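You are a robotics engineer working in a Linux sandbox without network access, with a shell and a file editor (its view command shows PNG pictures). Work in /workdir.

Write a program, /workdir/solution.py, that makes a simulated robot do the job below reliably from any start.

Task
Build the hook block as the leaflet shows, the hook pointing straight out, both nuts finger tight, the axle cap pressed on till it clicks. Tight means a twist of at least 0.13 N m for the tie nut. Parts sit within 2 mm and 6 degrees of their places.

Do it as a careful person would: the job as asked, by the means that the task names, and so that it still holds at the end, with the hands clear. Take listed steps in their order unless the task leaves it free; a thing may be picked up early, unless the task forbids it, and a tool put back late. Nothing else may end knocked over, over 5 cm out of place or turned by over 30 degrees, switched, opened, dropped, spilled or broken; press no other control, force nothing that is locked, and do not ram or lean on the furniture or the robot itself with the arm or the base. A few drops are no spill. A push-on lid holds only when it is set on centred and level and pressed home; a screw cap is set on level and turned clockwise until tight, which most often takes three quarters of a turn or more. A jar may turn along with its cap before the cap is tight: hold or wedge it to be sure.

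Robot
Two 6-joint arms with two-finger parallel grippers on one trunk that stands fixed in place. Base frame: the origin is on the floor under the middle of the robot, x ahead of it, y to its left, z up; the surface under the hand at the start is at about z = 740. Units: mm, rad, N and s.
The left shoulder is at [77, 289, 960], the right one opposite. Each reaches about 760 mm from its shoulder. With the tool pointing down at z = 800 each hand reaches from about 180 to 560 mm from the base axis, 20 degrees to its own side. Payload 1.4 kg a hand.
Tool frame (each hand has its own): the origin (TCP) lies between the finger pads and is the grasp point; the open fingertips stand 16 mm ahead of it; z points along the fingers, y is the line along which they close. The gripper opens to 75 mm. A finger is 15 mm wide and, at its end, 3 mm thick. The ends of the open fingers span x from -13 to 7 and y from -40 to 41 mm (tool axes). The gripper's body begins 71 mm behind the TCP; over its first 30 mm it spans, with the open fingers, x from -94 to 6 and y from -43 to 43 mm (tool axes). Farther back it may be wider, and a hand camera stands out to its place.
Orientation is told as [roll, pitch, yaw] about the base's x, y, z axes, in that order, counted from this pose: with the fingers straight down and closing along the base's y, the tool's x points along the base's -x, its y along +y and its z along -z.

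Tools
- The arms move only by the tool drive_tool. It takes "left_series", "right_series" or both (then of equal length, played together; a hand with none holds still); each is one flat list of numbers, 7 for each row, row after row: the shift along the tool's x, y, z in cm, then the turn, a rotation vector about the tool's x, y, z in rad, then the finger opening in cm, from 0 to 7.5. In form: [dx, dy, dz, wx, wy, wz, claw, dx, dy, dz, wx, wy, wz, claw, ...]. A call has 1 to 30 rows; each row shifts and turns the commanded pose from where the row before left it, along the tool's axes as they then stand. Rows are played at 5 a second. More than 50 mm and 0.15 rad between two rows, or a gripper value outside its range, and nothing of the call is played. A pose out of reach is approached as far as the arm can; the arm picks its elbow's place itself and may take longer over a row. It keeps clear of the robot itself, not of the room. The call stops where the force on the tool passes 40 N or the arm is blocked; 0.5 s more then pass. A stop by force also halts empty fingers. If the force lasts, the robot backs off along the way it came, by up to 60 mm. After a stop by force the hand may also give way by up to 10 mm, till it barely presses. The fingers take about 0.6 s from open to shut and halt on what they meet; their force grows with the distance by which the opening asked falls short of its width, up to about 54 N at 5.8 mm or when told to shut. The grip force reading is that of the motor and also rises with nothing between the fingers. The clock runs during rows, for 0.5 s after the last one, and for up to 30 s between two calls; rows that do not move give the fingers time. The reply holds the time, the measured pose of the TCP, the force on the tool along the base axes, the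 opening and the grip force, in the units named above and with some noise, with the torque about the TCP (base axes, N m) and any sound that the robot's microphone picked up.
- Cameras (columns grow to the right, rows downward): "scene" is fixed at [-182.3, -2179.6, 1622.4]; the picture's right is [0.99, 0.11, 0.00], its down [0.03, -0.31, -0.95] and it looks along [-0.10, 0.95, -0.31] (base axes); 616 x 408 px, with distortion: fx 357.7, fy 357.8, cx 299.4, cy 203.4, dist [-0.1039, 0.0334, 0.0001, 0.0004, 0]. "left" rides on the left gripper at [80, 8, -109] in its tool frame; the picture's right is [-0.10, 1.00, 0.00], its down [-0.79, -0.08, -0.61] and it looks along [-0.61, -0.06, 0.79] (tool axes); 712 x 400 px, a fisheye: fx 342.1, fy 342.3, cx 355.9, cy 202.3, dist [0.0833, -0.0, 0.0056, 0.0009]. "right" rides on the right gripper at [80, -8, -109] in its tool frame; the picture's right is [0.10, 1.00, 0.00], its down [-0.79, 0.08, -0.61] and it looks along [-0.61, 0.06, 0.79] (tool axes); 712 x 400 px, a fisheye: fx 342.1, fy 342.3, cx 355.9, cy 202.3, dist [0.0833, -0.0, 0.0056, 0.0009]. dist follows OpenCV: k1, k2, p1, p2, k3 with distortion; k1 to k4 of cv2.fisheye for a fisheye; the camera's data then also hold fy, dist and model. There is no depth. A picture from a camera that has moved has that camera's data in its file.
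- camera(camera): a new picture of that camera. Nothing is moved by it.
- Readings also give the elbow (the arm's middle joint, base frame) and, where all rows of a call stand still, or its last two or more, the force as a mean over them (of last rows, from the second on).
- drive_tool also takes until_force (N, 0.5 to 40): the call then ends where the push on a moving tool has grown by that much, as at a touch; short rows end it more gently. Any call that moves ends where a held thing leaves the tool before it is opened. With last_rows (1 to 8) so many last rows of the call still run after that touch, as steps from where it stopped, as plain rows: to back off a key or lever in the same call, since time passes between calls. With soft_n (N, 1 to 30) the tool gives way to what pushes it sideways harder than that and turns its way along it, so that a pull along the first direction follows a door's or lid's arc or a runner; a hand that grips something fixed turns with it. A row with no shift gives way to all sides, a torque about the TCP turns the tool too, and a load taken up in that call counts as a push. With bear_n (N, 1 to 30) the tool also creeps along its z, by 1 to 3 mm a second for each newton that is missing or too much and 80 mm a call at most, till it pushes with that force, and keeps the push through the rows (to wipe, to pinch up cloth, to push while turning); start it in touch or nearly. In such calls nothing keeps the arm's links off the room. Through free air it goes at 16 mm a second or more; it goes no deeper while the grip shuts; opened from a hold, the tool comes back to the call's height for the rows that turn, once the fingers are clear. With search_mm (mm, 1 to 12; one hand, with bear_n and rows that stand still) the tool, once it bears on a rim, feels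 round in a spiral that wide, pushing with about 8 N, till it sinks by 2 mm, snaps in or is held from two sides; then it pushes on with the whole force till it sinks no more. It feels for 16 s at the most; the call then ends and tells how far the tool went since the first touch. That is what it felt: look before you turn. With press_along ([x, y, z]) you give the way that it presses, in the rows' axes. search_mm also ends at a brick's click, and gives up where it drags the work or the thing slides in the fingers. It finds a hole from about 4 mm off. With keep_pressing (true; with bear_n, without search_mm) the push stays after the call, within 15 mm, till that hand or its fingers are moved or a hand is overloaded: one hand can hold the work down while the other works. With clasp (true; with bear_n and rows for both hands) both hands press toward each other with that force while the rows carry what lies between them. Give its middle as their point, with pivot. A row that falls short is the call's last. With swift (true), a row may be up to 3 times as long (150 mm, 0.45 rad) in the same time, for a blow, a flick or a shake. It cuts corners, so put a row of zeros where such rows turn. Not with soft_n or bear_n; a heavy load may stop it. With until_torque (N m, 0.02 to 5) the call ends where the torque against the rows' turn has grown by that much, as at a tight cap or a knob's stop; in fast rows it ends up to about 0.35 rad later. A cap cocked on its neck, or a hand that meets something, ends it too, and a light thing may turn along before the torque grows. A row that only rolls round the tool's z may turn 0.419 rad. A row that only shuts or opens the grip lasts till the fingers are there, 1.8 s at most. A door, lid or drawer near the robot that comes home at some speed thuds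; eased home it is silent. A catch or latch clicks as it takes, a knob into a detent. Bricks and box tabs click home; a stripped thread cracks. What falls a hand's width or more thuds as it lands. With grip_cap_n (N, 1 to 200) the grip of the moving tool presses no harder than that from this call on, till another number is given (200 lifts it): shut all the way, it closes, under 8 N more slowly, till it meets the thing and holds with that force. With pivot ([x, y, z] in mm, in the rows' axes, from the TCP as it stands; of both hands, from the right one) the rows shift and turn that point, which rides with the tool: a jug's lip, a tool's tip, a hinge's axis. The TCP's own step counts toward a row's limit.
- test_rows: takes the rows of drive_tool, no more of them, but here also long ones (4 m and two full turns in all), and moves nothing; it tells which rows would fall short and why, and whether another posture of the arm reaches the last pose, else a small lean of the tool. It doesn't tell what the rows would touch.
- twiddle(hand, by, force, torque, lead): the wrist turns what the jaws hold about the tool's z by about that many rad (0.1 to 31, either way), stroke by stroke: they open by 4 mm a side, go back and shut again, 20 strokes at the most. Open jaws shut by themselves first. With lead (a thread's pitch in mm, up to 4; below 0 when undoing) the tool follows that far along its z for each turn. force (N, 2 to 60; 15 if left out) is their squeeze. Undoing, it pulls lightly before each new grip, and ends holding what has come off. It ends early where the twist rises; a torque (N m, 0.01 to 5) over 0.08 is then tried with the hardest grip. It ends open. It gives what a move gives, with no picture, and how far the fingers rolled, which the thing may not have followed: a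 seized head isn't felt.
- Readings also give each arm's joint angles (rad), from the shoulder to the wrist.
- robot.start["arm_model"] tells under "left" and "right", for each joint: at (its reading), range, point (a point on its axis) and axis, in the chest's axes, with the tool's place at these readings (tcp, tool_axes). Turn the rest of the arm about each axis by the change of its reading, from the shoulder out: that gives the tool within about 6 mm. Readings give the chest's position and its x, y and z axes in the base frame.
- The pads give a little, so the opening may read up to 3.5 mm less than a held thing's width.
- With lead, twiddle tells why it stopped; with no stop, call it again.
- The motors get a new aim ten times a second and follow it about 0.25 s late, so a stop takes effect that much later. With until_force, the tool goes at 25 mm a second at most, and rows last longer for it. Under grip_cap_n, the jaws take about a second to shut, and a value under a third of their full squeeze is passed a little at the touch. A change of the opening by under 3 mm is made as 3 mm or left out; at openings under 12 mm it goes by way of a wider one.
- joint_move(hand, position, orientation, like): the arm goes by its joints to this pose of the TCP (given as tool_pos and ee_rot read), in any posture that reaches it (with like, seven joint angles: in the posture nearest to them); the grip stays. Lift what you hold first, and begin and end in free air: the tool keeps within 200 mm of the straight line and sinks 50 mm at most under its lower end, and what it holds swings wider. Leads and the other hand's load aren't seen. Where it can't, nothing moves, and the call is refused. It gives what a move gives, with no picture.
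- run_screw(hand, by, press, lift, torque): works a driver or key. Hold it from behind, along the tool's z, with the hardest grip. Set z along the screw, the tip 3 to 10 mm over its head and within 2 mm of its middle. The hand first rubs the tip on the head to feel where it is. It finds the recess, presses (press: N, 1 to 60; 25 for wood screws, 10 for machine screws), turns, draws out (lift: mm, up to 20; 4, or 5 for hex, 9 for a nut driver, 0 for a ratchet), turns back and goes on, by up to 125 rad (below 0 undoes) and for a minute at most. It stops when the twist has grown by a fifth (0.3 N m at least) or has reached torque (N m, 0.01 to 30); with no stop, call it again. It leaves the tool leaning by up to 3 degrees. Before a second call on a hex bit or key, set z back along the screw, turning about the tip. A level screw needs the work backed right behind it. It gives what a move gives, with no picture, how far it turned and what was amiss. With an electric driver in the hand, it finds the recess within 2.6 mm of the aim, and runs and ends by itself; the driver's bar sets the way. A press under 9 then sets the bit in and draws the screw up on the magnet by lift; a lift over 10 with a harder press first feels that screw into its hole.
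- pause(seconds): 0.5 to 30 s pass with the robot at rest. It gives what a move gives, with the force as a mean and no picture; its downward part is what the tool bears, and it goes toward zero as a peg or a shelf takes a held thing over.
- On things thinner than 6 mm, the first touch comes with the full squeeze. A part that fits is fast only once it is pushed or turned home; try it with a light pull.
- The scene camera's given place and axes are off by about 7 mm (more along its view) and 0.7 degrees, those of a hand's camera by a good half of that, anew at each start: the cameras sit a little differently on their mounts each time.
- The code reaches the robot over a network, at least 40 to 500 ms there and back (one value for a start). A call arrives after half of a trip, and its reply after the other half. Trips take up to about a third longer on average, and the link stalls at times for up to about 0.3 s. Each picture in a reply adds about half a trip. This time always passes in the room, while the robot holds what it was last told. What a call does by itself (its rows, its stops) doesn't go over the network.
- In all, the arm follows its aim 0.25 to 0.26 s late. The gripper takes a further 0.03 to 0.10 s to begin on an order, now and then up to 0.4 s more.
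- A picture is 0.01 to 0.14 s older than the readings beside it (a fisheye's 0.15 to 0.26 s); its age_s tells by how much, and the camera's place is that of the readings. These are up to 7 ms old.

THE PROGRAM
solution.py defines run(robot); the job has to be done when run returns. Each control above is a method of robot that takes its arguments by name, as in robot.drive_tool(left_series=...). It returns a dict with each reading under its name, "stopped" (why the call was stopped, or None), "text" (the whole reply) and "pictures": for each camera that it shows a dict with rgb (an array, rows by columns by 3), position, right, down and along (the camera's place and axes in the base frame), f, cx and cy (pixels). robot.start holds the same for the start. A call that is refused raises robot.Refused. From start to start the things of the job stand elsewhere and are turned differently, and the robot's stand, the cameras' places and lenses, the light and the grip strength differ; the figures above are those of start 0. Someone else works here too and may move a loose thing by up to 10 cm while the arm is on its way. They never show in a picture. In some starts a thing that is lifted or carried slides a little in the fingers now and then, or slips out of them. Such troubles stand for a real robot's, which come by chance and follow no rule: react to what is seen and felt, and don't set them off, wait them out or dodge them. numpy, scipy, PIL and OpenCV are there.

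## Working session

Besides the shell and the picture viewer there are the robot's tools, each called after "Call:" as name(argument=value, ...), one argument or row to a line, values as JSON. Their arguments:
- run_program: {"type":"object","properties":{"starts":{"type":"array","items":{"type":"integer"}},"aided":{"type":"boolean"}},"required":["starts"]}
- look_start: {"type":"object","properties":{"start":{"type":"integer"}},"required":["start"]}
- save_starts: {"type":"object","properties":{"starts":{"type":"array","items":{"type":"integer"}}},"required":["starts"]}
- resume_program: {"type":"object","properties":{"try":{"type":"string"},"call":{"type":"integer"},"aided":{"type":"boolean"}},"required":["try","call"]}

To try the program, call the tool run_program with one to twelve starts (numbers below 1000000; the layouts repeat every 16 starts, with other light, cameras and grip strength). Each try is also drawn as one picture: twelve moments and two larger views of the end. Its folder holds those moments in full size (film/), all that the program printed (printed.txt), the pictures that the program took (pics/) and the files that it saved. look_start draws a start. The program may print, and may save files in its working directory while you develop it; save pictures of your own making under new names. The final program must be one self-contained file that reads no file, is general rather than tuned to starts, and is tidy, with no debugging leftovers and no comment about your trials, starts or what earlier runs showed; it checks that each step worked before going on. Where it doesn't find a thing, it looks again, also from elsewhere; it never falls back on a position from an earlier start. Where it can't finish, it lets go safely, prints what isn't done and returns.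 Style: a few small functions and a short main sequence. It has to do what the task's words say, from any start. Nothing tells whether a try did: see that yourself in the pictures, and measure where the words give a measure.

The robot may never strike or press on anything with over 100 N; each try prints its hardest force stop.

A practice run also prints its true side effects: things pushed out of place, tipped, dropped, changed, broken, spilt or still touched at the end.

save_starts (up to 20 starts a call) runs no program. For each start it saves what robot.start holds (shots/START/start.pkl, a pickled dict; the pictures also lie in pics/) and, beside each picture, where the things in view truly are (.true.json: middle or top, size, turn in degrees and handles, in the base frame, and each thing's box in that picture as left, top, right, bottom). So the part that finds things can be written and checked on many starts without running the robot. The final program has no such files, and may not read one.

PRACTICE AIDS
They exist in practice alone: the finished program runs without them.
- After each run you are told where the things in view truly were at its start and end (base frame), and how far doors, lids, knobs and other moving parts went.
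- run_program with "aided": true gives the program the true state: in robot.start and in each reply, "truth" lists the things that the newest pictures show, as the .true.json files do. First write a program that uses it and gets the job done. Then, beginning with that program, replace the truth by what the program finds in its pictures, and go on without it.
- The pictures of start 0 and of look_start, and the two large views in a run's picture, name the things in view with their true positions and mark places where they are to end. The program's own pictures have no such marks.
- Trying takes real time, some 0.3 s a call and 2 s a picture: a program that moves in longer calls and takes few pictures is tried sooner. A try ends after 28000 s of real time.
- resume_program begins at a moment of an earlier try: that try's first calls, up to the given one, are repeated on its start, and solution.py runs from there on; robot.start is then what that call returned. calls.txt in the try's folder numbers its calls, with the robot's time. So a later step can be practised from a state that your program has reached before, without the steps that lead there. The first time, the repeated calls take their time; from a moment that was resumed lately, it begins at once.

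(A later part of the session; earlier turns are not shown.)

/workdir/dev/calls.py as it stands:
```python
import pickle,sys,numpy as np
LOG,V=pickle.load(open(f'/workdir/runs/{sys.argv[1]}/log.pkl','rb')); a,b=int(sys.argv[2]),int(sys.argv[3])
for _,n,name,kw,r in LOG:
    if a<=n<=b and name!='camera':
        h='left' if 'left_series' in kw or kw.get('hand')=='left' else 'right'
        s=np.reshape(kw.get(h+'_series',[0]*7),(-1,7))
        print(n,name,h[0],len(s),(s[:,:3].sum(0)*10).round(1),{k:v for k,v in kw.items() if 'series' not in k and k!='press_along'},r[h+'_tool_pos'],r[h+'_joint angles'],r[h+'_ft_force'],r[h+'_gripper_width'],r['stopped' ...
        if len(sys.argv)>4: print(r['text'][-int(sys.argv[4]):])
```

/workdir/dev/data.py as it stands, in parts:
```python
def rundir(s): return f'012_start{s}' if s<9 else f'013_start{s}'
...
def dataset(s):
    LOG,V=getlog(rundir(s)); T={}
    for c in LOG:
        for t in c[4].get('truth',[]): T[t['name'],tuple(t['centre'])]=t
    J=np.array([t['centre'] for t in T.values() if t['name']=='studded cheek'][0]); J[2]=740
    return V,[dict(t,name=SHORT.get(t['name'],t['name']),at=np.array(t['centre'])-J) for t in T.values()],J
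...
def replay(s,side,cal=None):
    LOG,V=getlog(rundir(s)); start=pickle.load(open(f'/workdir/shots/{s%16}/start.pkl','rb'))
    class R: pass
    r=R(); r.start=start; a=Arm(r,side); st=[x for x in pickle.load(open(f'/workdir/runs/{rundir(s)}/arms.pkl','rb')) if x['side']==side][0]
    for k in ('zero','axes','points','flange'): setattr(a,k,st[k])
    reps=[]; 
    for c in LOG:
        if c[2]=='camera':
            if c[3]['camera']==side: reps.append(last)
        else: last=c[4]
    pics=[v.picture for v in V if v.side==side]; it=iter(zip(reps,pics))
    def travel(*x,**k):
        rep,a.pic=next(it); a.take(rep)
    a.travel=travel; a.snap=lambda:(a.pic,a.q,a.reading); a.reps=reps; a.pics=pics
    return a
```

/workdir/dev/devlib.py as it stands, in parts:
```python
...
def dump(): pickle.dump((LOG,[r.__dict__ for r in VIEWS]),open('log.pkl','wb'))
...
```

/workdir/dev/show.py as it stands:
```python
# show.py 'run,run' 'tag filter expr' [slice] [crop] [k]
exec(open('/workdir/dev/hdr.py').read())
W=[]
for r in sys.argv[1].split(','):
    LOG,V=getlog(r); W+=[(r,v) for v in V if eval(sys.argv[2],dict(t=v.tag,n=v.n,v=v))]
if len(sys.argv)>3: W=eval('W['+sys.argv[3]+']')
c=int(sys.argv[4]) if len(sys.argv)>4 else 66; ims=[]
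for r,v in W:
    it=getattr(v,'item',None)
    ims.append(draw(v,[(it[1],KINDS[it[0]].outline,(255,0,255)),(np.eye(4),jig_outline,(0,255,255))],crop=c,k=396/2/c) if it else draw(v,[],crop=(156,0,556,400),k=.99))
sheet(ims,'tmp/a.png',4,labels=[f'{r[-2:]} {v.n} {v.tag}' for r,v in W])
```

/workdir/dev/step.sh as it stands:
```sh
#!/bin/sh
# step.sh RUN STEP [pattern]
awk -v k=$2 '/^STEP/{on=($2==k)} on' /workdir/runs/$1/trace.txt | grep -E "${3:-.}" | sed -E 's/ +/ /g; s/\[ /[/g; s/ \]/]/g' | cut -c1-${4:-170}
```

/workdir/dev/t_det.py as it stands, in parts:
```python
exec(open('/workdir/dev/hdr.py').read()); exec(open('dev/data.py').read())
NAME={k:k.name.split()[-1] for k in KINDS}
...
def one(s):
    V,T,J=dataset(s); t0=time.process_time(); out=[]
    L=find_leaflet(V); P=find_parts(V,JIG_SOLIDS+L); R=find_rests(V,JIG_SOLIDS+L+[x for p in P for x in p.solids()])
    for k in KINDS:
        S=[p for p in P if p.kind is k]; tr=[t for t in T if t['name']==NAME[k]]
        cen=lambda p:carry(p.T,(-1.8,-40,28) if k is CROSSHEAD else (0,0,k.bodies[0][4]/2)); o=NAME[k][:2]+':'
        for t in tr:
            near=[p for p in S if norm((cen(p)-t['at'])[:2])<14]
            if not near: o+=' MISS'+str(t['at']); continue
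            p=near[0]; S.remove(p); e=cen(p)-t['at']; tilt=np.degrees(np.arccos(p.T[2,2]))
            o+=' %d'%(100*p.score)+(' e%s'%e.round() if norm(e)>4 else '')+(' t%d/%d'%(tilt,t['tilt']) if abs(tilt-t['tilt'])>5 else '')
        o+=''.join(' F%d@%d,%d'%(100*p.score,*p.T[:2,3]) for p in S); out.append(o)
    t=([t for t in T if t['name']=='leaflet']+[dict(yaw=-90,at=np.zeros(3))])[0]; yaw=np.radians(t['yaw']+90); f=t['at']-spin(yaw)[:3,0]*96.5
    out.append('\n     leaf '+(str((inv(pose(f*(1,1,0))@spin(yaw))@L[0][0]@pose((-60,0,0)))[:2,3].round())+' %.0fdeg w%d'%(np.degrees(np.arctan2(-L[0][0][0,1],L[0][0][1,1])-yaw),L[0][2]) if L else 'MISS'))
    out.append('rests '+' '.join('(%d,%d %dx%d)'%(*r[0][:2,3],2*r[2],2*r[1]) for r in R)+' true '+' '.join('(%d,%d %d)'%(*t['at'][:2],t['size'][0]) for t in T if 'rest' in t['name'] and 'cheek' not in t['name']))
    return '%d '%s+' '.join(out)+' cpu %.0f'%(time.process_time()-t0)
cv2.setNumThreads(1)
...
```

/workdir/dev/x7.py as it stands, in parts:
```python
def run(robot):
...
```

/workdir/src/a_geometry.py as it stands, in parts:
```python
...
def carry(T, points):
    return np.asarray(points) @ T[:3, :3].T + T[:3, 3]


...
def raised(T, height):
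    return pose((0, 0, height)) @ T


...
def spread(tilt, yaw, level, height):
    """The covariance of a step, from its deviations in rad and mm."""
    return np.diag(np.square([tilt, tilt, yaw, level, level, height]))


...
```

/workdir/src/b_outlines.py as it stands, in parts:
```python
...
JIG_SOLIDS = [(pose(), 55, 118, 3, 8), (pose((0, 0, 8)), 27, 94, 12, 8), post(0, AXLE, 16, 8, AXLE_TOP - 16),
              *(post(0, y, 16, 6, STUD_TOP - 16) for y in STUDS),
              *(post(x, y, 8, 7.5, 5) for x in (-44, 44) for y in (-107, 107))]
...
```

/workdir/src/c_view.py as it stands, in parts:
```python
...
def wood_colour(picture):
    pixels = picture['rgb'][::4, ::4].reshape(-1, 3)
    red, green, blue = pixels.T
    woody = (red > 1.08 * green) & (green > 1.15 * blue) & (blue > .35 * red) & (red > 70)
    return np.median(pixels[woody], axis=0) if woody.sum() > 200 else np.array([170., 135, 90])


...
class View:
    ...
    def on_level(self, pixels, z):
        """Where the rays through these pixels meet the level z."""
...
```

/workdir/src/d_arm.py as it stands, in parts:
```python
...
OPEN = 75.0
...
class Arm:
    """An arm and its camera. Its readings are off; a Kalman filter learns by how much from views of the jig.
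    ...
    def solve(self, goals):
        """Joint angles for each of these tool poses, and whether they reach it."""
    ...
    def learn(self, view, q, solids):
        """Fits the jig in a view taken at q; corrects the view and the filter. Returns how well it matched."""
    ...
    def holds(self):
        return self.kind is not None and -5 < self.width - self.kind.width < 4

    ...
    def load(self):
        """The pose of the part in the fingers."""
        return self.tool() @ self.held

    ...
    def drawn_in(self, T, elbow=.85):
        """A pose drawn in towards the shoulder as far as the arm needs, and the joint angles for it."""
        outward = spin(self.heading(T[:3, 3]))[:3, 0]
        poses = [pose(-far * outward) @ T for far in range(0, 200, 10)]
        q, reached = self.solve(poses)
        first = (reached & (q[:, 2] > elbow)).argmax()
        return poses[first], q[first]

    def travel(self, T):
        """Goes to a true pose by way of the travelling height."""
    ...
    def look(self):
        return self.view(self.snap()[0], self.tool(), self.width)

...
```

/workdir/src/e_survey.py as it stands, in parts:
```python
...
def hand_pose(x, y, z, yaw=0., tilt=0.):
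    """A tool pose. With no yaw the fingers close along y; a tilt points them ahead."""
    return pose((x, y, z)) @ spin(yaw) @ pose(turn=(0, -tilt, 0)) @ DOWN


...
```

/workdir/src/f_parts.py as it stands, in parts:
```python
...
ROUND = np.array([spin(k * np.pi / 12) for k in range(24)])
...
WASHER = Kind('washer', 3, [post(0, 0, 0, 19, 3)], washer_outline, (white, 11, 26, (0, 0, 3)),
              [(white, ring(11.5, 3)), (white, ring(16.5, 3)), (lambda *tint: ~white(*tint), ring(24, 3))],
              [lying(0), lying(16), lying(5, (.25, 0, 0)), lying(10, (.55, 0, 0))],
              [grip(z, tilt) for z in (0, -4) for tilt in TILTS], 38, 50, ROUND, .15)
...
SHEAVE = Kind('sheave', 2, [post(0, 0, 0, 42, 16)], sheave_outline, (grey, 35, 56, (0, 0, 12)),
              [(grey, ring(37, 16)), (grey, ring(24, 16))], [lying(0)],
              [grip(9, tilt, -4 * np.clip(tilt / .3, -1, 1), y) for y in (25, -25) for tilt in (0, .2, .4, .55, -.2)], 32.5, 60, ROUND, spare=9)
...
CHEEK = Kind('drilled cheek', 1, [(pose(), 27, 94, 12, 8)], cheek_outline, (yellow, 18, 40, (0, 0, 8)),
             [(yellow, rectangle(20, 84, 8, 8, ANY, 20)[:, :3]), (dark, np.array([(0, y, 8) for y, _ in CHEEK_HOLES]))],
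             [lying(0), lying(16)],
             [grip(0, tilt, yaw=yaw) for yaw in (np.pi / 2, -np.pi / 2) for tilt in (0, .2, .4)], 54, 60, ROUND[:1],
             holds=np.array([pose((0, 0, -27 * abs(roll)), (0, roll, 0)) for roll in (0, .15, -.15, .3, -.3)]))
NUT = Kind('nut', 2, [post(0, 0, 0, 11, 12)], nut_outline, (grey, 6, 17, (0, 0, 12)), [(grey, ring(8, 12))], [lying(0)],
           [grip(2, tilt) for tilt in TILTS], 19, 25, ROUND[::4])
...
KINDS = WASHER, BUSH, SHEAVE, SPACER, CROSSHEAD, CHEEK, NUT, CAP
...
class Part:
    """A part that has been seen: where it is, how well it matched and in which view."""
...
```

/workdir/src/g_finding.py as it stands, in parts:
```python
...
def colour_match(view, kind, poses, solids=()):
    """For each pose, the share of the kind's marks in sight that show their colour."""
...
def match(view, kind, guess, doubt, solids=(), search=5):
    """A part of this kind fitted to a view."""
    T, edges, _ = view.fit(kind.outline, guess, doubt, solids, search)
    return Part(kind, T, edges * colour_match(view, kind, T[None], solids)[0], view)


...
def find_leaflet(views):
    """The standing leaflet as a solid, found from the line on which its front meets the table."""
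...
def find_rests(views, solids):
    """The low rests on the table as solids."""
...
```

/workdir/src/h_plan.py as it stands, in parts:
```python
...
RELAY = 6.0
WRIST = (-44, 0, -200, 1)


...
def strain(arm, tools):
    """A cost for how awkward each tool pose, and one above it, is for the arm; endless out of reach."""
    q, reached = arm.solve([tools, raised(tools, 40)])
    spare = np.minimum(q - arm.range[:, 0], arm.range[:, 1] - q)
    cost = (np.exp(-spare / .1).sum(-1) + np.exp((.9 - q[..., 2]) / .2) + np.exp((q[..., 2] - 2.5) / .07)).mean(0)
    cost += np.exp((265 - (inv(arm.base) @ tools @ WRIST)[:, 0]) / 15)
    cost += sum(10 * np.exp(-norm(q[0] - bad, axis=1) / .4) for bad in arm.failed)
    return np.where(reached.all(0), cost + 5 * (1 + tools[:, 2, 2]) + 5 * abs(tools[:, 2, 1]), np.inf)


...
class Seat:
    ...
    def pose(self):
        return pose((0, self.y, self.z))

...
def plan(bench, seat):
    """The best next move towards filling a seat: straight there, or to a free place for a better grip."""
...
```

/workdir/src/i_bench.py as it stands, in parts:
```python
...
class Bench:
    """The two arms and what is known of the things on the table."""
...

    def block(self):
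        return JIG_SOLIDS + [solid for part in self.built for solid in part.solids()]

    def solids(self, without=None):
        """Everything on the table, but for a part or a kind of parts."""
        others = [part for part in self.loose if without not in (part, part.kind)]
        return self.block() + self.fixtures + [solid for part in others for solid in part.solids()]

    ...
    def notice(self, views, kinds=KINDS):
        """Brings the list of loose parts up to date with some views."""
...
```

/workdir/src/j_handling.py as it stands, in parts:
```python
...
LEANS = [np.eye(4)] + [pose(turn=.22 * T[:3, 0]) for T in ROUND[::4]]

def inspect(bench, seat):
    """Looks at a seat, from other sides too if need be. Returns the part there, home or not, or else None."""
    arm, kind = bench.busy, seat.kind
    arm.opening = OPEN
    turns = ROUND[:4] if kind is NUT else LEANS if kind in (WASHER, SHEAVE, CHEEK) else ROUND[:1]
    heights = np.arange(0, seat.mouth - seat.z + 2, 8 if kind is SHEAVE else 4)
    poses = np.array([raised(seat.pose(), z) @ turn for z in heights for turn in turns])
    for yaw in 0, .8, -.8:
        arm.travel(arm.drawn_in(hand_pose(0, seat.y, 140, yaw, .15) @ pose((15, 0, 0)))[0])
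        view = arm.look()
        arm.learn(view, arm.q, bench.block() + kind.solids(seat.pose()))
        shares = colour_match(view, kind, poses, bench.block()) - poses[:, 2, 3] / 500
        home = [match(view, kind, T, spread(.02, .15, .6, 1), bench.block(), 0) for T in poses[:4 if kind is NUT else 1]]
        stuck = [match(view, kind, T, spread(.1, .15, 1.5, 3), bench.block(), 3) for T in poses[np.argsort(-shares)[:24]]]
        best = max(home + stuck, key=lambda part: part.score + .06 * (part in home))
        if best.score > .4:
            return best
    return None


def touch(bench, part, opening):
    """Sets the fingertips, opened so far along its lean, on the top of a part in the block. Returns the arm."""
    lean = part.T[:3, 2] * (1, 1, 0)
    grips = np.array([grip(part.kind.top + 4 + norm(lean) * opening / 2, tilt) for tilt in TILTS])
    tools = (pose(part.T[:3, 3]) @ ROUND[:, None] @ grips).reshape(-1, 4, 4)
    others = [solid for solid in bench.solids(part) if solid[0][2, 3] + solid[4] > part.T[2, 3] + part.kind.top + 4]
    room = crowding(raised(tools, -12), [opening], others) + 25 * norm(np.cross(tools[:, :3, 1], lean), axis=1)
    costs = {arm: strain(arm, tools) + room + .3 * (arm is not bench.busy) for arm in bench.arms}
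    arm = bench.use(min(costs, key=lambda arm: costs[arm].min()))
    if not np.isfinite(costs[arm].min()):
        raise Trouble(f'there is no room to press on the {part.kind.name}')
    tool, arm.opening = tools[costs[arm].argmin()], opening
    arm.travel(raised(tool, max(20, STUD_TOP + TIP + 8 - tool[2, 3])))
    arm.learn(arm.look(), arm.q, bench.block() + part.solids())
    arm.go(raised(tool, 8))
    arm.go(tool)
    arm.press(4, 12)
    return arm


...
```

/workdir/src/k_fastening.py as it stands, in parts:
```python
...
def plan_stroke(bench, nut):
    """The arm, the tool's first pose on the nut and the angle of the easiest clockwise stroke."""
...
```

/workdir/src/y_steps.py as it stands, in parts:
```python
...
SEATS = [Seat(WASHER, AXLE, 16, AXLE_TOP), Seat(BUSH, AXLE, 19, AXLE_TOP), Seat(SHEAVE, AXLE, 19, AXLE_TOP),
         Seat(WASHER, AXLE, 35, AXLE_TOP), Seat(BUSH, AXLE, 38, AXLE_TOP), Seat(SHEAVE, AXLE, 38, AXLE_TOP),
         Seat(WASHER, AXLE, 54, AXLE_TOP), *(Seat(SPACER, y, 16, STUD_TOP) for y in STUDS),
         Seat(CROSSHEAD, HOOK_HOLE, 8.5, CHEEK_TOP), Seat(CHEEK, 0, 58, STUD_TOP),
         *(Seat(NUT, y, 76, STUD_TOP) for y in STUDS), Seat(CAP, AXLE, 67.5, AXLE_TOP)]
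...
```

```bash
cd /workdir && sh dev/step.sh 030_start11 9 . 175 | head -24; python3 dev/calls.py 030_start11 346 351 | cut -c1-230; echo; sh dev/step.sh 030_start13 9 . 175 | head -30
```

```text
STEP 9 crosshead ['445792', '369544']
 plan right 1.5 at [-131. -52. 1.] tilts 0.06 0.25 goal [0. -69. 8.] seats
 locate #335 [-131.6 -51.5 1.5] true-est [-0.6 0.1 -1.3] tilt 14/13
 locate #337 [-131.9 -52.2 1.6] true-est [-1. 0.6 -1.3] tilt 14/13
 jaws0 #342 tip [-134.3 -34.2 25.5] load [-135.6 -36.9 2.9] F [1.2, -0.2, 1.1] w 32.0 
 shift[0 0 30] #343 tip [-133.4 -37.5 52.3] load [-131. -55.9 28.8] F [1.2, 0.7, -7.0] w 32.0 
 watch #344 jig 0.74 [-0.2 0.8 0.5] at [-131.1 -55.7 28.9] lean [1.7 14.] held [-18.7 -0.1 39.2] [0.2 -0.1 -0.1] true-est [0.3 0.8 -1.7] tilt 15/14
 watch #347 jig 0.75 [0.5 -1.2 -1.] at [-0.9 -50.8 47.] lean [0.7 -33.6] held [-34.6 -0.1 24.3] SLID true-est [0.2 0.6 -4.3] tilt 35/36
 watch #352 jig 0.78 [-0.1 1.4 0.5] at [2.1 -62.7 42.8] lean [-0.4 1.2] held [-36.3 -0.1 28.4] SLID true-est [0.5 -0.9 -1.6] tilt 0/1
 watch #357 jig 0.72 [-0.3 0.1 -0.2] at [0.6 -61.9 39.1] lean [-0.4 -0.6] held [-36.4 -0.1 28.5] [-0.2 0. 0.2] true-est [0.3 -0.8 -0.6] tilt 2/1
 watch #362 jig 0.70 [-0.2 0.2 -0.] at [-0. -61.8 38.5] lean [-0.4 -1.1] held [-36.4 -0.1 28.5] [-0.2 0. 0.2] true-est [0.1 -0.7 -0.7] tilt 2/1
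 watch #367 jig 0.69 [-0. 0.3 0.3] at [-0.6 -62.2 38.8] lean [-0.4 -0.8] held [-36.4 -0.1 28.5] [-0.2 0. 0.1] true-est [0. -1.4 -1.2] tilt 2/1
 watch #372 jig 0.27 [0. 0. 0.] at [-3.7 -66. 32.7] lean [0.6 -0.1] held [-36.4 -0.1 28.5] [-0.2 0. 0.2] true-est [3.5 2. 4.4] tilt 2/1
 watch #377 jig 0.40 [0. 1. 0.2] at [-2.6 -63.9 31.9] lean [0.1 -0.7] held [-36.5 -0.1 28.5] [-0.2 0. 0.2] true-est [2.6 0.3 4.6] tilt 2/1
 watch #382 jig 0.47 [0.1 0.4 0.2] at [-2.2 -63.8 32.7] lean [0.1 -0.4] held [-36.5 -0.1 28.5] [-0.2 0. 0.2] true-est [1.3 2. 4.6] tilt 2/0
TROUBLE the crosshead lies badly in the fingers
 shift[0. 0. 40.1] #383 tip [3.8 -76.4 73.9] load [4.2 -59.4 39.3] F [0.5, 4.2, -1.3] w 31.7 
 watch #386 at [-82.8 -83.3 23.3] lean [-12.6 20.7] held [-38.1 -0.2 28.6] SLID true-est [-0.5 -0.6 -3.7] tilt 24/25
 press3 #390 tip [-109.4 -45. 39.3] load [-98.3 -63.2 5.3] F [1.3, -1.5, -2.4] w 31.7 
 jaws46.0 #391 tip [-111.6 -40.6 45.9] load [-101.5 -57.7 11.1] F [-0.2, -0.4, 1.3] w 45.8 
 shift[0. 0. 61.2] #392 tip [-111.8 -40.1 107.4] load [-101.9 -57.2 72.5] F [0.1, 1.7, -0.7] w 45.8 
 plan right 0.5 at [-97. -66. 1.] tilts 0.25 0.00 goal [0. -69. 8.] seats
 locate #394 [-97.9 -64.5 2.2] true-est [-1.5 0.4 -0.8] tilt 14/14
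 locate #396 [-98.4 -63.3 2.3] true-est [-0.8 -0.7 -1.2] tilt 14/14
346 drive_tool r 8 [-27.7 -21.2  73. ] {} [416.1, -201.1, 821.6] [0.475, 0.668, 0.0, 1.646, 0.934, 1.791, -1.121] [2.9, -0.1, -1.6] 31.7  
348 drive_tool r 21 [-16.4   0.8  12.2] {} [415.6, -190.7, 823.3] [0.648, 1.114, 0.0, 1.185, 1.442, 2.244, -0.768] [1.5, 5.2, 29.3] 31.7  
349 drive_tool r 5 [-13.2   0.5  17. ] {} [417.1, -188.6, 828.6] [0.649, 1.094, 0.0, 1.185, 1.44, 2.238, -0.771] [-0.9, -1.5, 14.9] 31.7 stopped in row 3 (right hand): the force on the tool passed its limit at 46 N (the readings a
350 drive_tool r 6 [-15.7   2.2  22.1] {} [416.4, -189.4, 828.3] [0.648, 1.087, 0.0, 1.197, 1.429, 2.234, -0.771] [4.6, 3.6, 14.1] 31.7 stopped in row 5 (right hand): the force on the tool passed its limit at 44 N (the readings ar
351 drive_tool r 6 [-15.9   1.5  21.3] {} [416.4, -189.5, 829.1] [0.648, 1.096, 0.0, 1.185, 1.445, 2.239, -0.768] [5.6, 4.5, 14.8] 31.7 stopped in row 5 (right hand): the force on the tool passed its limit at 45 N (the readings ar

STEP 9 crosshead ['367924', '350340']
 plan right 1.5 at [-49. -443. 2.] tilts 0.45 0.20 goal [0. -69. 8.] seats
 locate #478 [-47.8 -442.7 1.] true-est [-2.4 0.2 0.4] tilt 14/14
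 locate #480 [-48.1 -443. 0.7] true-est [-2.3 0.4 0.8] tilt 14/14
 jaws0 #485 tip [-47.4 -432.6 26.2] load [-49.5 -430.4 3.4] F [-3.0, -0.2, 1.6] w 31.9 
 shift[0 0 30] #486 tip [-49.9 -429. 50.7] load [-50.6 -439.1 25.2] F [0.5, -0.3, -7.6] w 31.9 
 watch #487 jig 0.66 [3.2 -0.8 -3.3] at [-50.7 -439.5 25.3] lean [2.5 13.3] held [1.2 -0.2 43.5] [-0.4 -0.2 0.] true-est [-1.6 1.2 0.6] tilt 13/14
 watch #490 jig 0.61 [1.7 2. -1.2] at [3.3 -71.3 32.5] lean [-0.7 -0.4] held [0.9 -0.3 43.3] [-0.6 -0.3 -0.1] true-est [1.2 0.5 -1.2] tilt 0/1
 watch #495 jig 0.64 [0.5 -1.1 -0.3] at [-1.5 -70.7 16.9] lean [0.1 0.6] held [1.1 -0.3 43.4] [-0.5 -0.3 -0.1] true-est [1.3 0.4 -1.3] tilt 1/1
 watch #500 jig 0.62 [0.2 0.5 -0.2] at [0.7 -68.7 18.8] lean [0. -0.] held [1.1 -0.3 43.4] [-0.5 -0.3 -0.] true-est [1.1 0.7 -0.7] tilt 1/0
 watch #505 jig 0.63 [0. -0. -0.1] at [0.4 -68.7 19.8] lean [-0.1 -0.1] held [1. -0.4 43.4] [-0.5 -0.4 -0.] true-est [1.5 0.7 -0.7] tilt 1/0
 stir2 #506 tip [0.9 -73.5 43.2] load [1.3 -68.9 16.2] F [-2.6, -1.2, 3.5] w 31.9 
 shift[0 0 -4] #507 tip [0.9 -73.9 42.7] load [1.3 -69.4 15.7] F [-4.5, -2.5, 6.3] w 31.9 
 watch #508 at [1.3 -69.4 15.6] lean [-0.4 -0.2] held [1. -0.4 43.5] [-0.6 -0.4 0.] true-est [1.9 1.5 0.6] tilt 0/0
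 shift[0 0 20] #509 tip [-1.3 -74.4 53.8] load [-1.1 -69.9 26.7] F [0.5, -0.2, -8.2] w 31.9 
 watch #511 jig 0.59 [0.5 -0.9 -1.] at [0.6 -66.1 37.3] lean [0.1 -5.4] held [-1.7 -0.5 45.] SLID true-est [1.5 1.5 -0.5] tilt 4/5
 watch #516 jig 0.58 [1.1 0.3 0.1] at [2.8 -67.2 20.3] lean [-0.5 -0.3] held [-1.8 -0.7 45.2] [-0. -0.2 0.2] true-est [1.5 1.3 -1.] tilt 1/1
 watch #521 jig 0.54 [-0.1 1.3 -0.4] at [1.3 -68.8 22.1] lean [-0.2 -0.] held [-1.8 -0.7 45.2] [-0.1 -0.2 0.3] true-est [1.6 0.8 -0.] tilt 2/0
 watch #526 jig 0.62 [0.2 0.3 -0.4] at [0. -69.6 18.7] lean [0.3 -0.1] held [-1.9 -0.6 45.1] [-0.2 -0.2 0.2] true-est [1.7 0.6 -0.6] tilt 2/0
 stir3 #527 tip [2.1 -75.3 45.7] load [2.8 -70.6 16.9] F [-4.2, -1.5, 0.7] w 31.9 
 shift[0 0 -4] #528 tip [2.2 -75.7 45.2] load [3. -71. 16.4] F [2.3, 1.0, 5.7] w 31.9 
 watch #529 at [3. -71. 16.5] lean [-0.7 0.1] held [-1.9 -0.6 45.] [-0.2 -0.2 0.1] true-est [2.2 0.9 0.4] tilt 2/1
 shift[0 0 20] #530 tip [-0.7 -75.4 55.6] load [-0.2 -70.7 26.9] F [0.1, 0.6, -6.9] w 31.9 
 watch #532 jig 0.61 [0.4 -0.5 -0.5] at [0.7 -68.3 37.5] lean [-0.2 0.5] held [-1.7 -0.6 45.4] [-0. -0.2 0.4] true-est [1.3 1.1 0.1] tilt 2/1
 watch #537 jig 0.60 [0.5 -0.2 -0.1] at [3.2 -67.8 21.6] lean [0. -0.4] held [-1.8 -0.6 45.2] [-0.1 -0.2 0.3] true-est [1.8 1. -0.4] tilt 1/0
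 watch #542 jig 0.65 [-0.1 0.3 -0.2] at [-1.1 -68.7 19.3] lean [-0.1 0.] held [-1.9 -0.6 45.1] [-0.2 -0.2 0.1] true-est [1.9 0.7 -0.3] tilt 2/0
 watch #547 jig 0.66 [0.2 -0. -0.3] at [-0.1 -70.1 18.3] lean [0.2 0.1] held [-1.9 -0.6 45.1] [-0.1 -0.2 0.1] true-est [2. 1.1 -0.3] tilt 2/0
 watch #552 jig 0.64 [-0. -0.1 -0.5] at [-0.7 -70.1 19.7] lean [0.2 0.] held [-1.9 -0.6 45.2] [-0.1 -0.2 0.2] true-est [1.4 1.1 -0.7] tilt 2/0
 watch #557 jig 0.66 [0.2 -0. 0.] at [0.1 -69.5 17.5] lean [-0.3 -0.2] held [-1.9 -0.6 45.1] [-0.1 -0.2 0.1] true-est [1.7 0.6 -0.3] tilt 1/0
 stir4 #558 tip [1.3 -74.3 45.3] load [2. -69.6 16.6] F [-4.7, -2.6, -5.2] w 31.9 
```

```bash
cd /workdir && sh dev/step.sh 030_start7 7 . 175 | sed -n '7,24p'; python3 dev/show.py 030_start13,030_start1,030_start11 '(v.n in (505,508,557) and "cross" in t) or (v.n in (193,195) and t=="locate bush") or (v.n in (347,362) and "cross" in t)' : 130
```

```text
 watch #465 at [-143.7 78.7 27.4] lean [-0.1 -0.1] held [-0.2 -0.1 39.1] [0.4 -0.1 0.1] 
 watch #467 jig 0.72 [1. -1. 0.] at [1.5 -33.5 104.5] lean [-0.2 0.1] held [-0.2 -0.1 39.] [0.4 -0.1 0.1] 
 watch #472 jig 0.69 [-0.7 0.6 -0.1] at [-1.2 -29.4 86.4] lean [0.3 -0.2] held [-0.1 -0. 39.1] [0.5 -0. 0.1] 
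 watch #476 jig 0.70 [0.3 -0.3 0.2] at [0.1 -30.6 86.5] lean [-0.1 0.] held [-0.1 -0.1 39.] [0.5 -0.1 0.1] 
 stir2 #477 tip [2.5 -29.6 105.7] load [2.7 -29.6 82.7] F [-2.7, -2.9, 4.4] w 19.1 
 shift[0 0 -4] #478 tip [2.1 -28.8 105.1] load [2.1 -28.8 82.] F [-1.4, -1.8, 9.3] w 19.1 
 watch #479 at [2.1 -28.9 82.] lean [-0. -0.4] held [-0.3 -0.1 39.1] [0.3 -0.1 0.1] 
 shift[0 0 20] #480 tip [1.8 -29.1 118.1] load [1.7 -29.4 95.] F [2.7, 0.9, -2.7] w 19.1 
 watch #482 jig 0.71 [0.5 -0.4 -0.] at [-0.5 -31.1 104.9] lean [-0.2 -0.2] held [-0.3 -0.1 39.1] [0.4 -0.1 0.1] 
 watch #487 jig 0.70 [-0.5 0.4 -0.1] at [0.5 -29.7 86.8] lean [-0.1 -0.] held [-0.3 -0.1 39.] [0.3 -0.1 0.1] 
 watch #492 jig 0.70 [0. -0. -0.] at [-0.4 -29.5 87.4] lean [-0.1 -0.4] held [-0.2 -0.1 39.1] [0.4 -0.1 0.1] 
 stir3 #493 tip [2.6 -28.4 105.7] load [2.7 -28.4 82.7] F [0.6, 0.7, 4.5] w 19.1 
 shift[0 0 -4] #494 tip [1.7 -27.6 105.1] load [1.8 -27.4 82.] F [3.0, 0.7, 10.4] w 19.1 
 watch #495 at [2. -27.8 82.1] lean [-0.5 -0.3] held [-0.6 -0.1 38.9] [0. -0.1 -0.] 
 shift[0 0 20] #496 tip [2. -28.5 116.6] load [2. -28.8 93.6] F [1.0, 0.4, -1.4] w 19.1 
 watch #498 jig 0.71 [0.2 -0.3 0.3] at [-0.8 -31. 106.2] lean [-0.1 0.1] held [-0.7 -0.2 39.] [-0.1 -0.2 0.1] 
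 watch #503 jig 0.72 [-0.2 0.1 -0.1] at [-0.4 -30.5 85.9] lean [-0.3 -0.2] held [-0.6 -0.1 39.] [-0. -0.1 0.1] 
 watch #508 jig 0.70 [0.4 -0.4 0.2] at [0.2 -30.3 85.9] lean [-0.2 0.3] held [-0.7 -0.1 39.] [-0.1 -0.1 0.1] 
```

View /workdir/tmp/a.png

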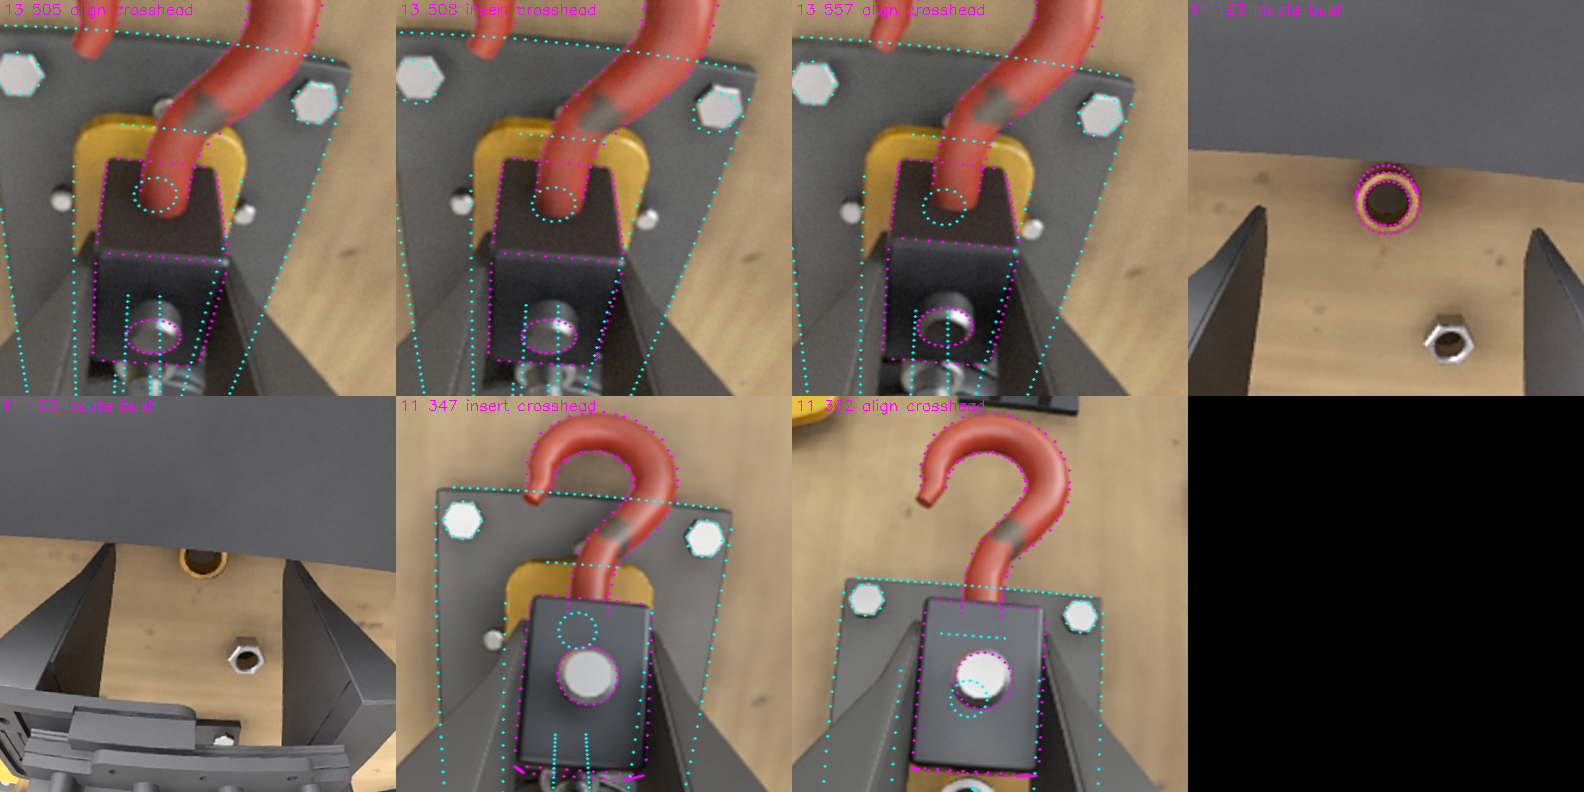

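```bash
cd /workdir && python3 - <<'E'
s=open('src/j_handling.py').read()
a=s.index('def inspect('); b=s.index('def touch(')
s=s[:a]+'''def on_shaft(view, seat, solids):
    """The part on a seat's shaft, at the height and with the lean that fit best."""
    kind, leaning = seat.kind, seat.kind in (WASHER, SHEAVE, CHEEK)
    turns = LEANS if leaning else ROUND[:4 if kind is NUT else 1]
    heights = np.arange(0, seat.mouth - seat.z + 2, 8 if kind is SHEAVE else 3)
    poses = np.array([raised(seat.pose(), z) @ turn for z in heights for turn in turns])
    likely = np.argsort(poses[:, 2, 3] / 500 - colour_match(view, kind, poses, solids))[:24]
    doubt = spread(.06 if leaning else .01, .15, 1 if kind is SHEAVE else .25, 3)
    tries = [match(view, kind, poses[k], doubt, solids, 0) for k in {*range(len(turns)), *likely}]
    return max(tries, key=lambda part: part.score + .06 * seat.holds(part))


def inspect(bench, seat):
    """Looks at a seat, from other sides too if need be. Returns the part there, home or not, or else None."""
    arm = bench.busy
    arm.opening = OPEN
    for yaw in 0, .8, -.8:
        arm.travel(arm.drawn_in(hand_pose(0, seat.y, 140, yaw, .15) @ pose((15, 0, 0)))[0])
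        view = arm.look()
        arm.learn(view, arm.q, bench.block() + seat.kind.solids(seat.pose()))
        part = on_shaft(view, seat, bench.block())
        if part.score > .3:
            return part
    return None


'''+s[b:]
open('src/j_handling.py','w').write(s)
E
cat > dev/t_insp.py <<'E'
exec(open('/workdir/dev/hdr.py').read())
from multiprocessing import Pool
def getviews(run,filt):
    LOG,VS=pickle.load(open(f'/workdir/runs/{run}/log.pkl','rb'))
    hue_of={s:np.median([wood_colour(dict(rgb=cv2.imdecode(d['picture']['rgb'],1))) for d in [d for d in VS if d['side']==s][:9]] or [np.ones(3)],axis=0) for s in('left','right')}
    for d in VS:
        if not filt(d): continue
        p=dict(d['picture']); p['rgb']=cv2.imdecode(p['rgb'],1)
        class A: mount=d['mount']; hue=hue_of[d['side']]
        v=Arm.view(A,p,d['T']@inv(d['mount']),d['width']); v.__dict__.update({k:d[k] for k in d if k not in('picture','T')}); yield v
def one(run):
    cps=[int(l.split()[-1]) for l in open(f'/workdir/runs/{run}/trace.txt') if l.startswith('CHECKPOINT')]; out=run[4:]+':'
    for v in getviews(run,lambda d:d['tag'].startswith('inspect')):
        k=sum(c<v.n for c in cps)-1; seat=SEATS[k]
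        solids=lambda k:JIG_SOLIDS+[x for s in SEATS[:k] for x in s.kind.solids(s.pose())]
        p=on_shaft(v,seat,solids(k))
        out+=' %s%d(%.1f,%.0f°)'%(seat.kind.name.split()[-1][:2],p.score*100,p.T[2,3]-seat.z,norm(p.T[:2,2])*57.3)
        if k+1<14 and seat.holds(p) and (SEATS[k+1].y==seat.y or k>5): out+='[%d]'%(100*on_shaft(v,SEATS[k+1],solids(k+1)).score)
    return out
cv2.setNumThreads(1)
if __name__=='__main__':
    for o in Pool(2).imap(one,sorted(r[5:] for r in glob.glob('runs/'+sys.argv[1]+'_*'))): print(o,flush=True)
E
python3 dev/t_insp.py 030
```

```text
start1: wa78(-0.6,1°)[0] bu41(-1.0,0°)[4] sh59(10.4,15°) sh59(8.0,8°) sh53(0.3,1°)[6] wa80(-0.2,2°)[0]
start10: wa74(-0.9,1°)[0] bu38(-1.0,0°)[4] bu36(-0.4,0°)[5]
start11: wa72(0.1,2°)[0] bu54(-1.1,0°)[4] sh55(0.2,1°)[10] wa73(-1.1,1°)[0] bu44(-0.3,0°)[18] sh46(-0.3,0°)[9] wa77(-0.6,1°)[10] sp46(-0.1,0°)[14] sp49(-0.8,0°)[0] cr71(0.9,0°)[0] ch42(-0.4,1°)[2] nu56(-0.4,0°)[1]
start13: wa79(-0.7,2°)[0] bu36(0.1,0°)[5] bu33(-0.7,0°)[5] sh5(-1.0,1°)[0] sh6(-1.2,0°)[1] sh6(-2.0,3°)[0] sh57(10.1,16°) sh54(7.8,7°) sh49(0.1,0°)[5] wa76(-0.1,2°)[0] bu35(-0.4,0°)[18] bu41(-0.4,0°)[18] sh53(-0.3,0°)[2] wa68(-1.1,2°)[1] sp49(-1.4,0°)[18] sp40(-0.9,0°)[0] cr64(1.0,1°)[0] ch40(-0.6,1°)[2] nu49(-1.2,0°)[2]
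start5: wa73(-0.7,1°)[0] bu54(-0.6,0°)[5] sh50(-0.2,1°)[5] wa78(-1.2,2°)[0] bu45(-0.9,0°)[18] sh51(0.0,0°)[4]
start7: wa75(-0.7,1°)[0] bu44(0.5,0°)[4] bu39(0.8,0°)[4] bu38(-0.9,0°)[3] bu38(-0.1,0°)[3] bu40(-0.8,0°)[4] sh53(6.5,4°) sh53(4.3,4°) sh50(2.1,3°)[3] wa70(1.1,3°)[0] wa74(1.4,3°)[0] wa77(1.2,2°)[0] bu38(-0.2,0°)[15] bu43(0.1,0°)[14] sh52(-0.4,0°)[3] wa77(-0.3,1°)[13] sp45(-0.1,0°)[6] sp49(-1.1,0°)[2] cr69(0.1,0°)[0] ch42(-1.0,1°)[3] nu58(-0.2,0°)[2]
```

```bash
cd /workdir && sed -i 's/if part.score > .3:\n            return part/X/' src/j_handling.py && python3 - <<'E'
s=open('src/j_handling.py').read()
s=s.replace("        if part.score > .3:\n            return part","        if part.score > .27:\n            return part")
open('src/j_handling.py','w').write(s)
s=open('dev/t_insp.py').read()
a=s.index('def getviews'); b=s.index('def one(')
open('dev/hdr.py','a').write(s[a:b])
open('dev/t_insp.py','w').write(s[:a]+s[b:])
E
cat > dev/t.py <<'E'
exec(open('/workdir/dev/hdr.py').read())
R=[]
for v in getviews('030_start1',lambda d:d['n'] in(193,195)):
    col=v.tint[:,356]; y=np.argmax(col[:,2]<1.2*col[:,0]); p=v.on_level([356,y],0); c=v.T[:3,3]; R.append((c+(365,-29,740),p+(365,-29,740))); print(y,R[-1])
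(c1,p1),(c2,p2)=R; t=np.linalg.solve(np.c_[(p1-c1)[[0,2]],-(p2-c2)[[0,2]]],(c2-c1)[[0,2]]); print(c1+t[0]*(p1-c1))
E
python3 dev/t.py; python3 -c "
import cv2; im=cv2.imread('/workdir/start0/pics/000_scene.png'); cv2.imwrite('/workdir/tmp/a.png',cv2.resize(im[110:330,230:480],None,fx=3,fy=3,interpolation=cv2.INTER_CUBIC))"; ls tmp/bench*
```

```text
116 (array([149.83,  42.59, 944.05]), array([181.84,  51.64, 740.  ]))
157 (array([147.49,  39.81, 911.39]), array([195.66,  48.55, 740.  ]))
[164.38  46.7  851.28]
tmp/bench1.pkl
tmp/bench10.pkl
tmp/bench11.pkl
tmp/bench12.pkl
tmp/bench13.pkl
tmp/bench14.pkl
tmp/bench15.pkl
tmp/bench16.pkl
tmp/bench2.pkl
tmp/bench3.pkl
tmp/bench4.pkl
tmp/bench5.pkl
tmp/bench6.pkl
tmp/bench7.pkl
tmp/bench8.pkl
tmp/bench9.pkl
```

View /workdir/tmp/a.png

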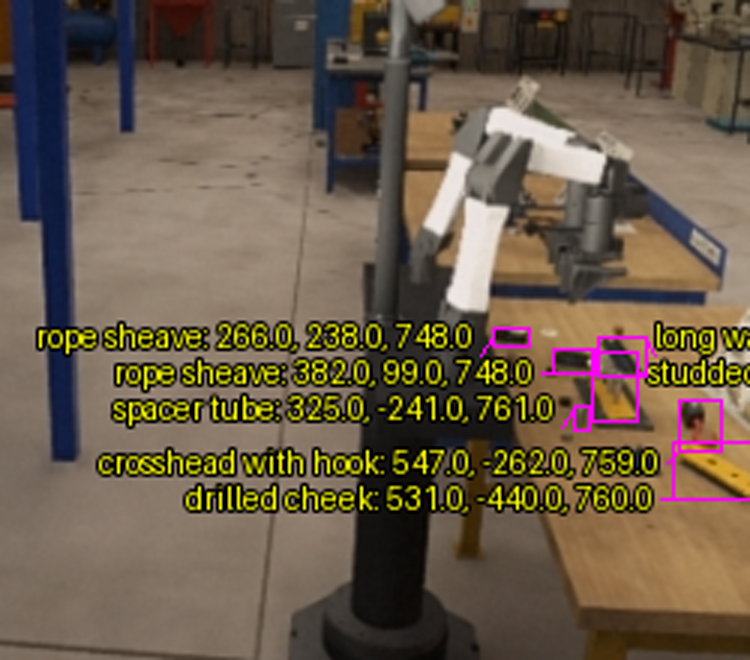

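```bash
cd /workdir && python3 - <<'E'
s=open('src/h_plan.py').read()
s=s.replace("WRIST = (-44, 0, -200, 1)\n","WRIST, CAMERA = (-44, 0, -200, 1), (80, 0, -109, 1)\n")
s=s.replace("    cost += np.exp((265 - (inv(arm.base) @ tools @ WRIST)[:, 0]) / 15)\n","""    for point, nearest in (WRIST, 265), (CAMERA, 178):
        cost += np.exp((nearest - (inv(arm.base) @ tools @ point)[:, 0]) / 15)
""")
open('src/h_plan.py','w').write(s)
s=open('src/i_bench.py').read()
s=s.replace('''    def block(self):
        return JIG_SOLIDS + [solid for part in self.built for solid in part.solids()]
''','''    def block(self, without=None):
        return JIG_SOLIDS + [solid for part in self.built if part is not without for solid in part.solids()]
''').replace("return self.block() + self.fixtures + [solid for part in others","return self.block(without) + self.fixtures + [solid for part in others")
open('src/i_bench.py','w').write(s)
E
rm tmp/bench*.pkl; cat > dev/t_plan.py <<'E'
exec(open('/workdir/dev/hdr.py').read()); exec(open('dev/data.py').read())
import os
NAME={k:k.name.split()[-1] for k in KINDS}
from multiprocessing import Pool
def bench_of(s):
    b=Bench.__new__(Bench); b.arms=[]
    for st in pickle.load(open(f'/workdir/runs/{rundir(s)}/arms.pkl','rb')):
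        a=Arm.__new__(Arm); a.__dict__.update(st); a.range=a.range+(.1,-.1); a.failed=[]; a.kind=None; b.arms.append(a)
    b.busy=b.arms[1]; b.built=[]; b.loose=[]; fn=f'tmp/bench{s}.pkl'
    if not os.path.exists(fn):
        V,T,J=dataset(s); b.fixtures=find_leaflet(V); b.notice(V); b.fixtures+=find_rests(V,b.solids())
        pickle.dump((b.fixtures,[(KINDS.index(p.kind),p.T,p.score) for p in b.loose]),open(fn,'wb'))
    b.fixtures,L=pickle.load(open(fn,'rb')); b.loose=[Part(KINDS[k],T,sc) for k,T,sc in L]
    return b
def one(s):
    b=bench_of(s); out='%d J%s '%(s,inv(b.arms[0].base)[:2,3].round()); t0=time.process_time()
    tl=lambda T:np.arccos(-T[2,2])
    for seat in SEATS:
        out+=NAME[seat.kind][:2]+':'
        if not any(p.kind is seat.kind for p in b.loose): out+='NONE '; continue
        for i in range(3):
            try: m=plan(b,seat)
            except Trouble:
                p=[p for p in b.loose if p.kind is seat.kind]; out+='INF%s'%[carry(inv(b.arms[0].base),q.T[:3,3]).round().astype(int).tolist() for q in p]; b.loose.remove(p[0]); break
            b.busy=m.arm
            out+='%s%.0f'%(m.arm.side[0].upper(),m.cost)+('(%.0f,%.0f)'%(10*tl(m.part.T@m.reach),10*tl(m.goal@m.grip)) if m.cost>7 else '')
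            b.loose.remove(m.part)
            if m.seats: break
            b.loose.append(Part(m.part.kind,m.goal,1)); out+='>'
        b.built.append(Part(seat.kind,seat.pose())); out+=' '
        if seat.kind is NUT:
            try: a,r,ang=plan_stroke(b,b.built[-1]); out+='[%s%.0f,%.0f]'%(a.side[0].upper(),ang*57.3,10*tl(r))
            except Trouble: out+='[INF]'
    return out+'cpu %.0f'%(time.process_time()-t0)
cv2.setNumThreads(1)
if __name__=='__main__':
    for o in Pool(2).imap(one,eval(sys.argv[1])): print(o,flush=True)
E
time python3 dev/t_plan.py "range(1,17)"
```

```text
1 J[381. -44.] wa:L5 bu:L3 sh:L3 wa:L2 bu:R5 sh:L3 wa:L3 sp:R2 sp:R3 cr:R2 ch:R1 nu:R2 [R120,2]nu:R5 [R120,2]ca:R2 cpu 25
2 J[ 407. -124.] wa:L5 bu:R3 sh:R3 wa:L9(3,3) bu:R3 sh:L4 wa:INF[[545, -24, 740]] sp:R2 sp:R2 cr:R1 ch:R3 nu:R2 [R120,2]nu:R3 [R120,2]ca:R2 cpu 31
3 J[519. -72.] wa:L3 bu:R3 sh:R5 wa:L12(0,0)>R3 bu:R3 sh:L4 wa:L11(0,0)>R3 sp:R4 sp:R8(8,8) cr:R1 ch:INF[[640, -394, 756]] nu:R3 [R60,4]nu:R4 [R60,6]ca:R3 cpu 40
4 J[465. -58.] wa:R4 bu:R3 sh:L4 wa:L5 bu:L3 sh:L4 wa:L10(0,0)>R2 sp:R2 sp:NONE cr:INF[[339, -240, 758]] ch:R2 nu:R2 [R120,2]nu:R3 [R60,4]ca:R4 cpu 32
5 J[416. -47.] wa:R2 bu:R3 sh:L3 wa:R4 bu:NONE sh:L2 wa:L4 sp:R3 sp:L3 cr:R9(3,2)>R1 ch:R1 nu:R2 [R120,2]nu:R4 [R60,4]ca:R3 cpu 27
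6 J[364. -72.] wa:L3 bu:L3 sh:L3 wa:R3 bu:L4 sh:L3 wa:L3 sp:R2 sp:L2 cr:R1 ch:R1 nu:R2 [R120,0]nu:R3 [R120,2]ca:R4 cpu 29
7 J[415. -51.] wa:L3 bu:L3 sh:L3 wa:L3 bu:L3 sh:L2 wa:L4 sp:R3 sp:R3 cr:R1 ch:R1 nu:R3 [R120,2]nu:R4 [R60,4]ca:R3 cpu 25
8 J[459. -70.] wa:L5 bu:R3 sh:L4 wa:L5 bu:INF[[708, 172, 740]] sh:L3 wa:L5 sp:R3 sp:L6 cr:R2 ch:R2 nu:R2 [R120,2]nu:R3 [R60,4]ca:R3 cpu 27
9 J[ 414. -147.] wa:R2 bu:R2 sh:R4 wa:L4 bu:R3 sh:L4 wa:L10(0,0)>R2 sp:R2 sp:R2 cr:R1 ch:R1 nu:R2 [R120,2]nu:R2 [R120,2]ca:R2 cpu 35
10 J[357. -88.] wa:L2 bu:L3 sh:L3 wa:L3 bu:L3 sh:L2 wa:R5 sp:L3 sp:L3 cr:R1 ch:R1 nu:R2 [R120,2]nu:R4 [R120,2]ca:R3 cpu 27
11 J[ 427. -119.] wa:R3 bu:R2 sh:R3 wa:R2 bu:L4 sh:L3 wa:R4 sp:R2 sp:L5 cr:R1 ch:R2 nu:R2 [R120,2]nu:R2 [R120,2]ca:R2 cpu 25
12 J[389. -79.] wa:R3 bu:R2 sh:R3 wa:R3 bu:L7 sh:L2 wa:L8(0,0) sp:R3 sp:R3 cr:R0 ch:R2 nu:R2 [R120,2]nu:R2 [R120,2]ca:R4 cpu 26
13 J[450. -58.] wa:L3 bu:L3 sh:L3 wa:L3 bu:L3 sh:L2 wa:R5 sp:R3 sp:L4 cr:R1 ch:R8(2,2) nu:R3 [R60,4]nu:L3 [L120,2]ca:L3 cpu 24
14 J[463. -81.] wa:L4 bu:R3 sh:L4 wa:L4 bu:L5 sh:R4 wa:L11(7,8) sp:R3 sp:R3 cr:R1 ch:R3 nu:R2 [R120,2]nu:R3 [R60,4]ca:R2 cpu 33
15 J[ 379. -180.] wa:L4 bu:R2 sh:R3 wa:R2 bu:R3 sh:L4 wa:L10(0,0)>R2 sp:R2 sp:R3 cr:R1 ch:R1 nu:R2 [R120,0]nu:R3 [R120,2]ca:R3 cpu 35
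16 J[ 415. -119.] wa:L2 bu:R3 sh:R3 wa:L5 bu:L3 sh:L3 wa:L7 sp:R2 sp:R3 cr:R1 ch:R3 nu:R2 [R120,2]nu:R2 [R120,2]ca:R2 cpu 25
real	6m19.240s
user	12m17.786s
sys	0m3.980s
```

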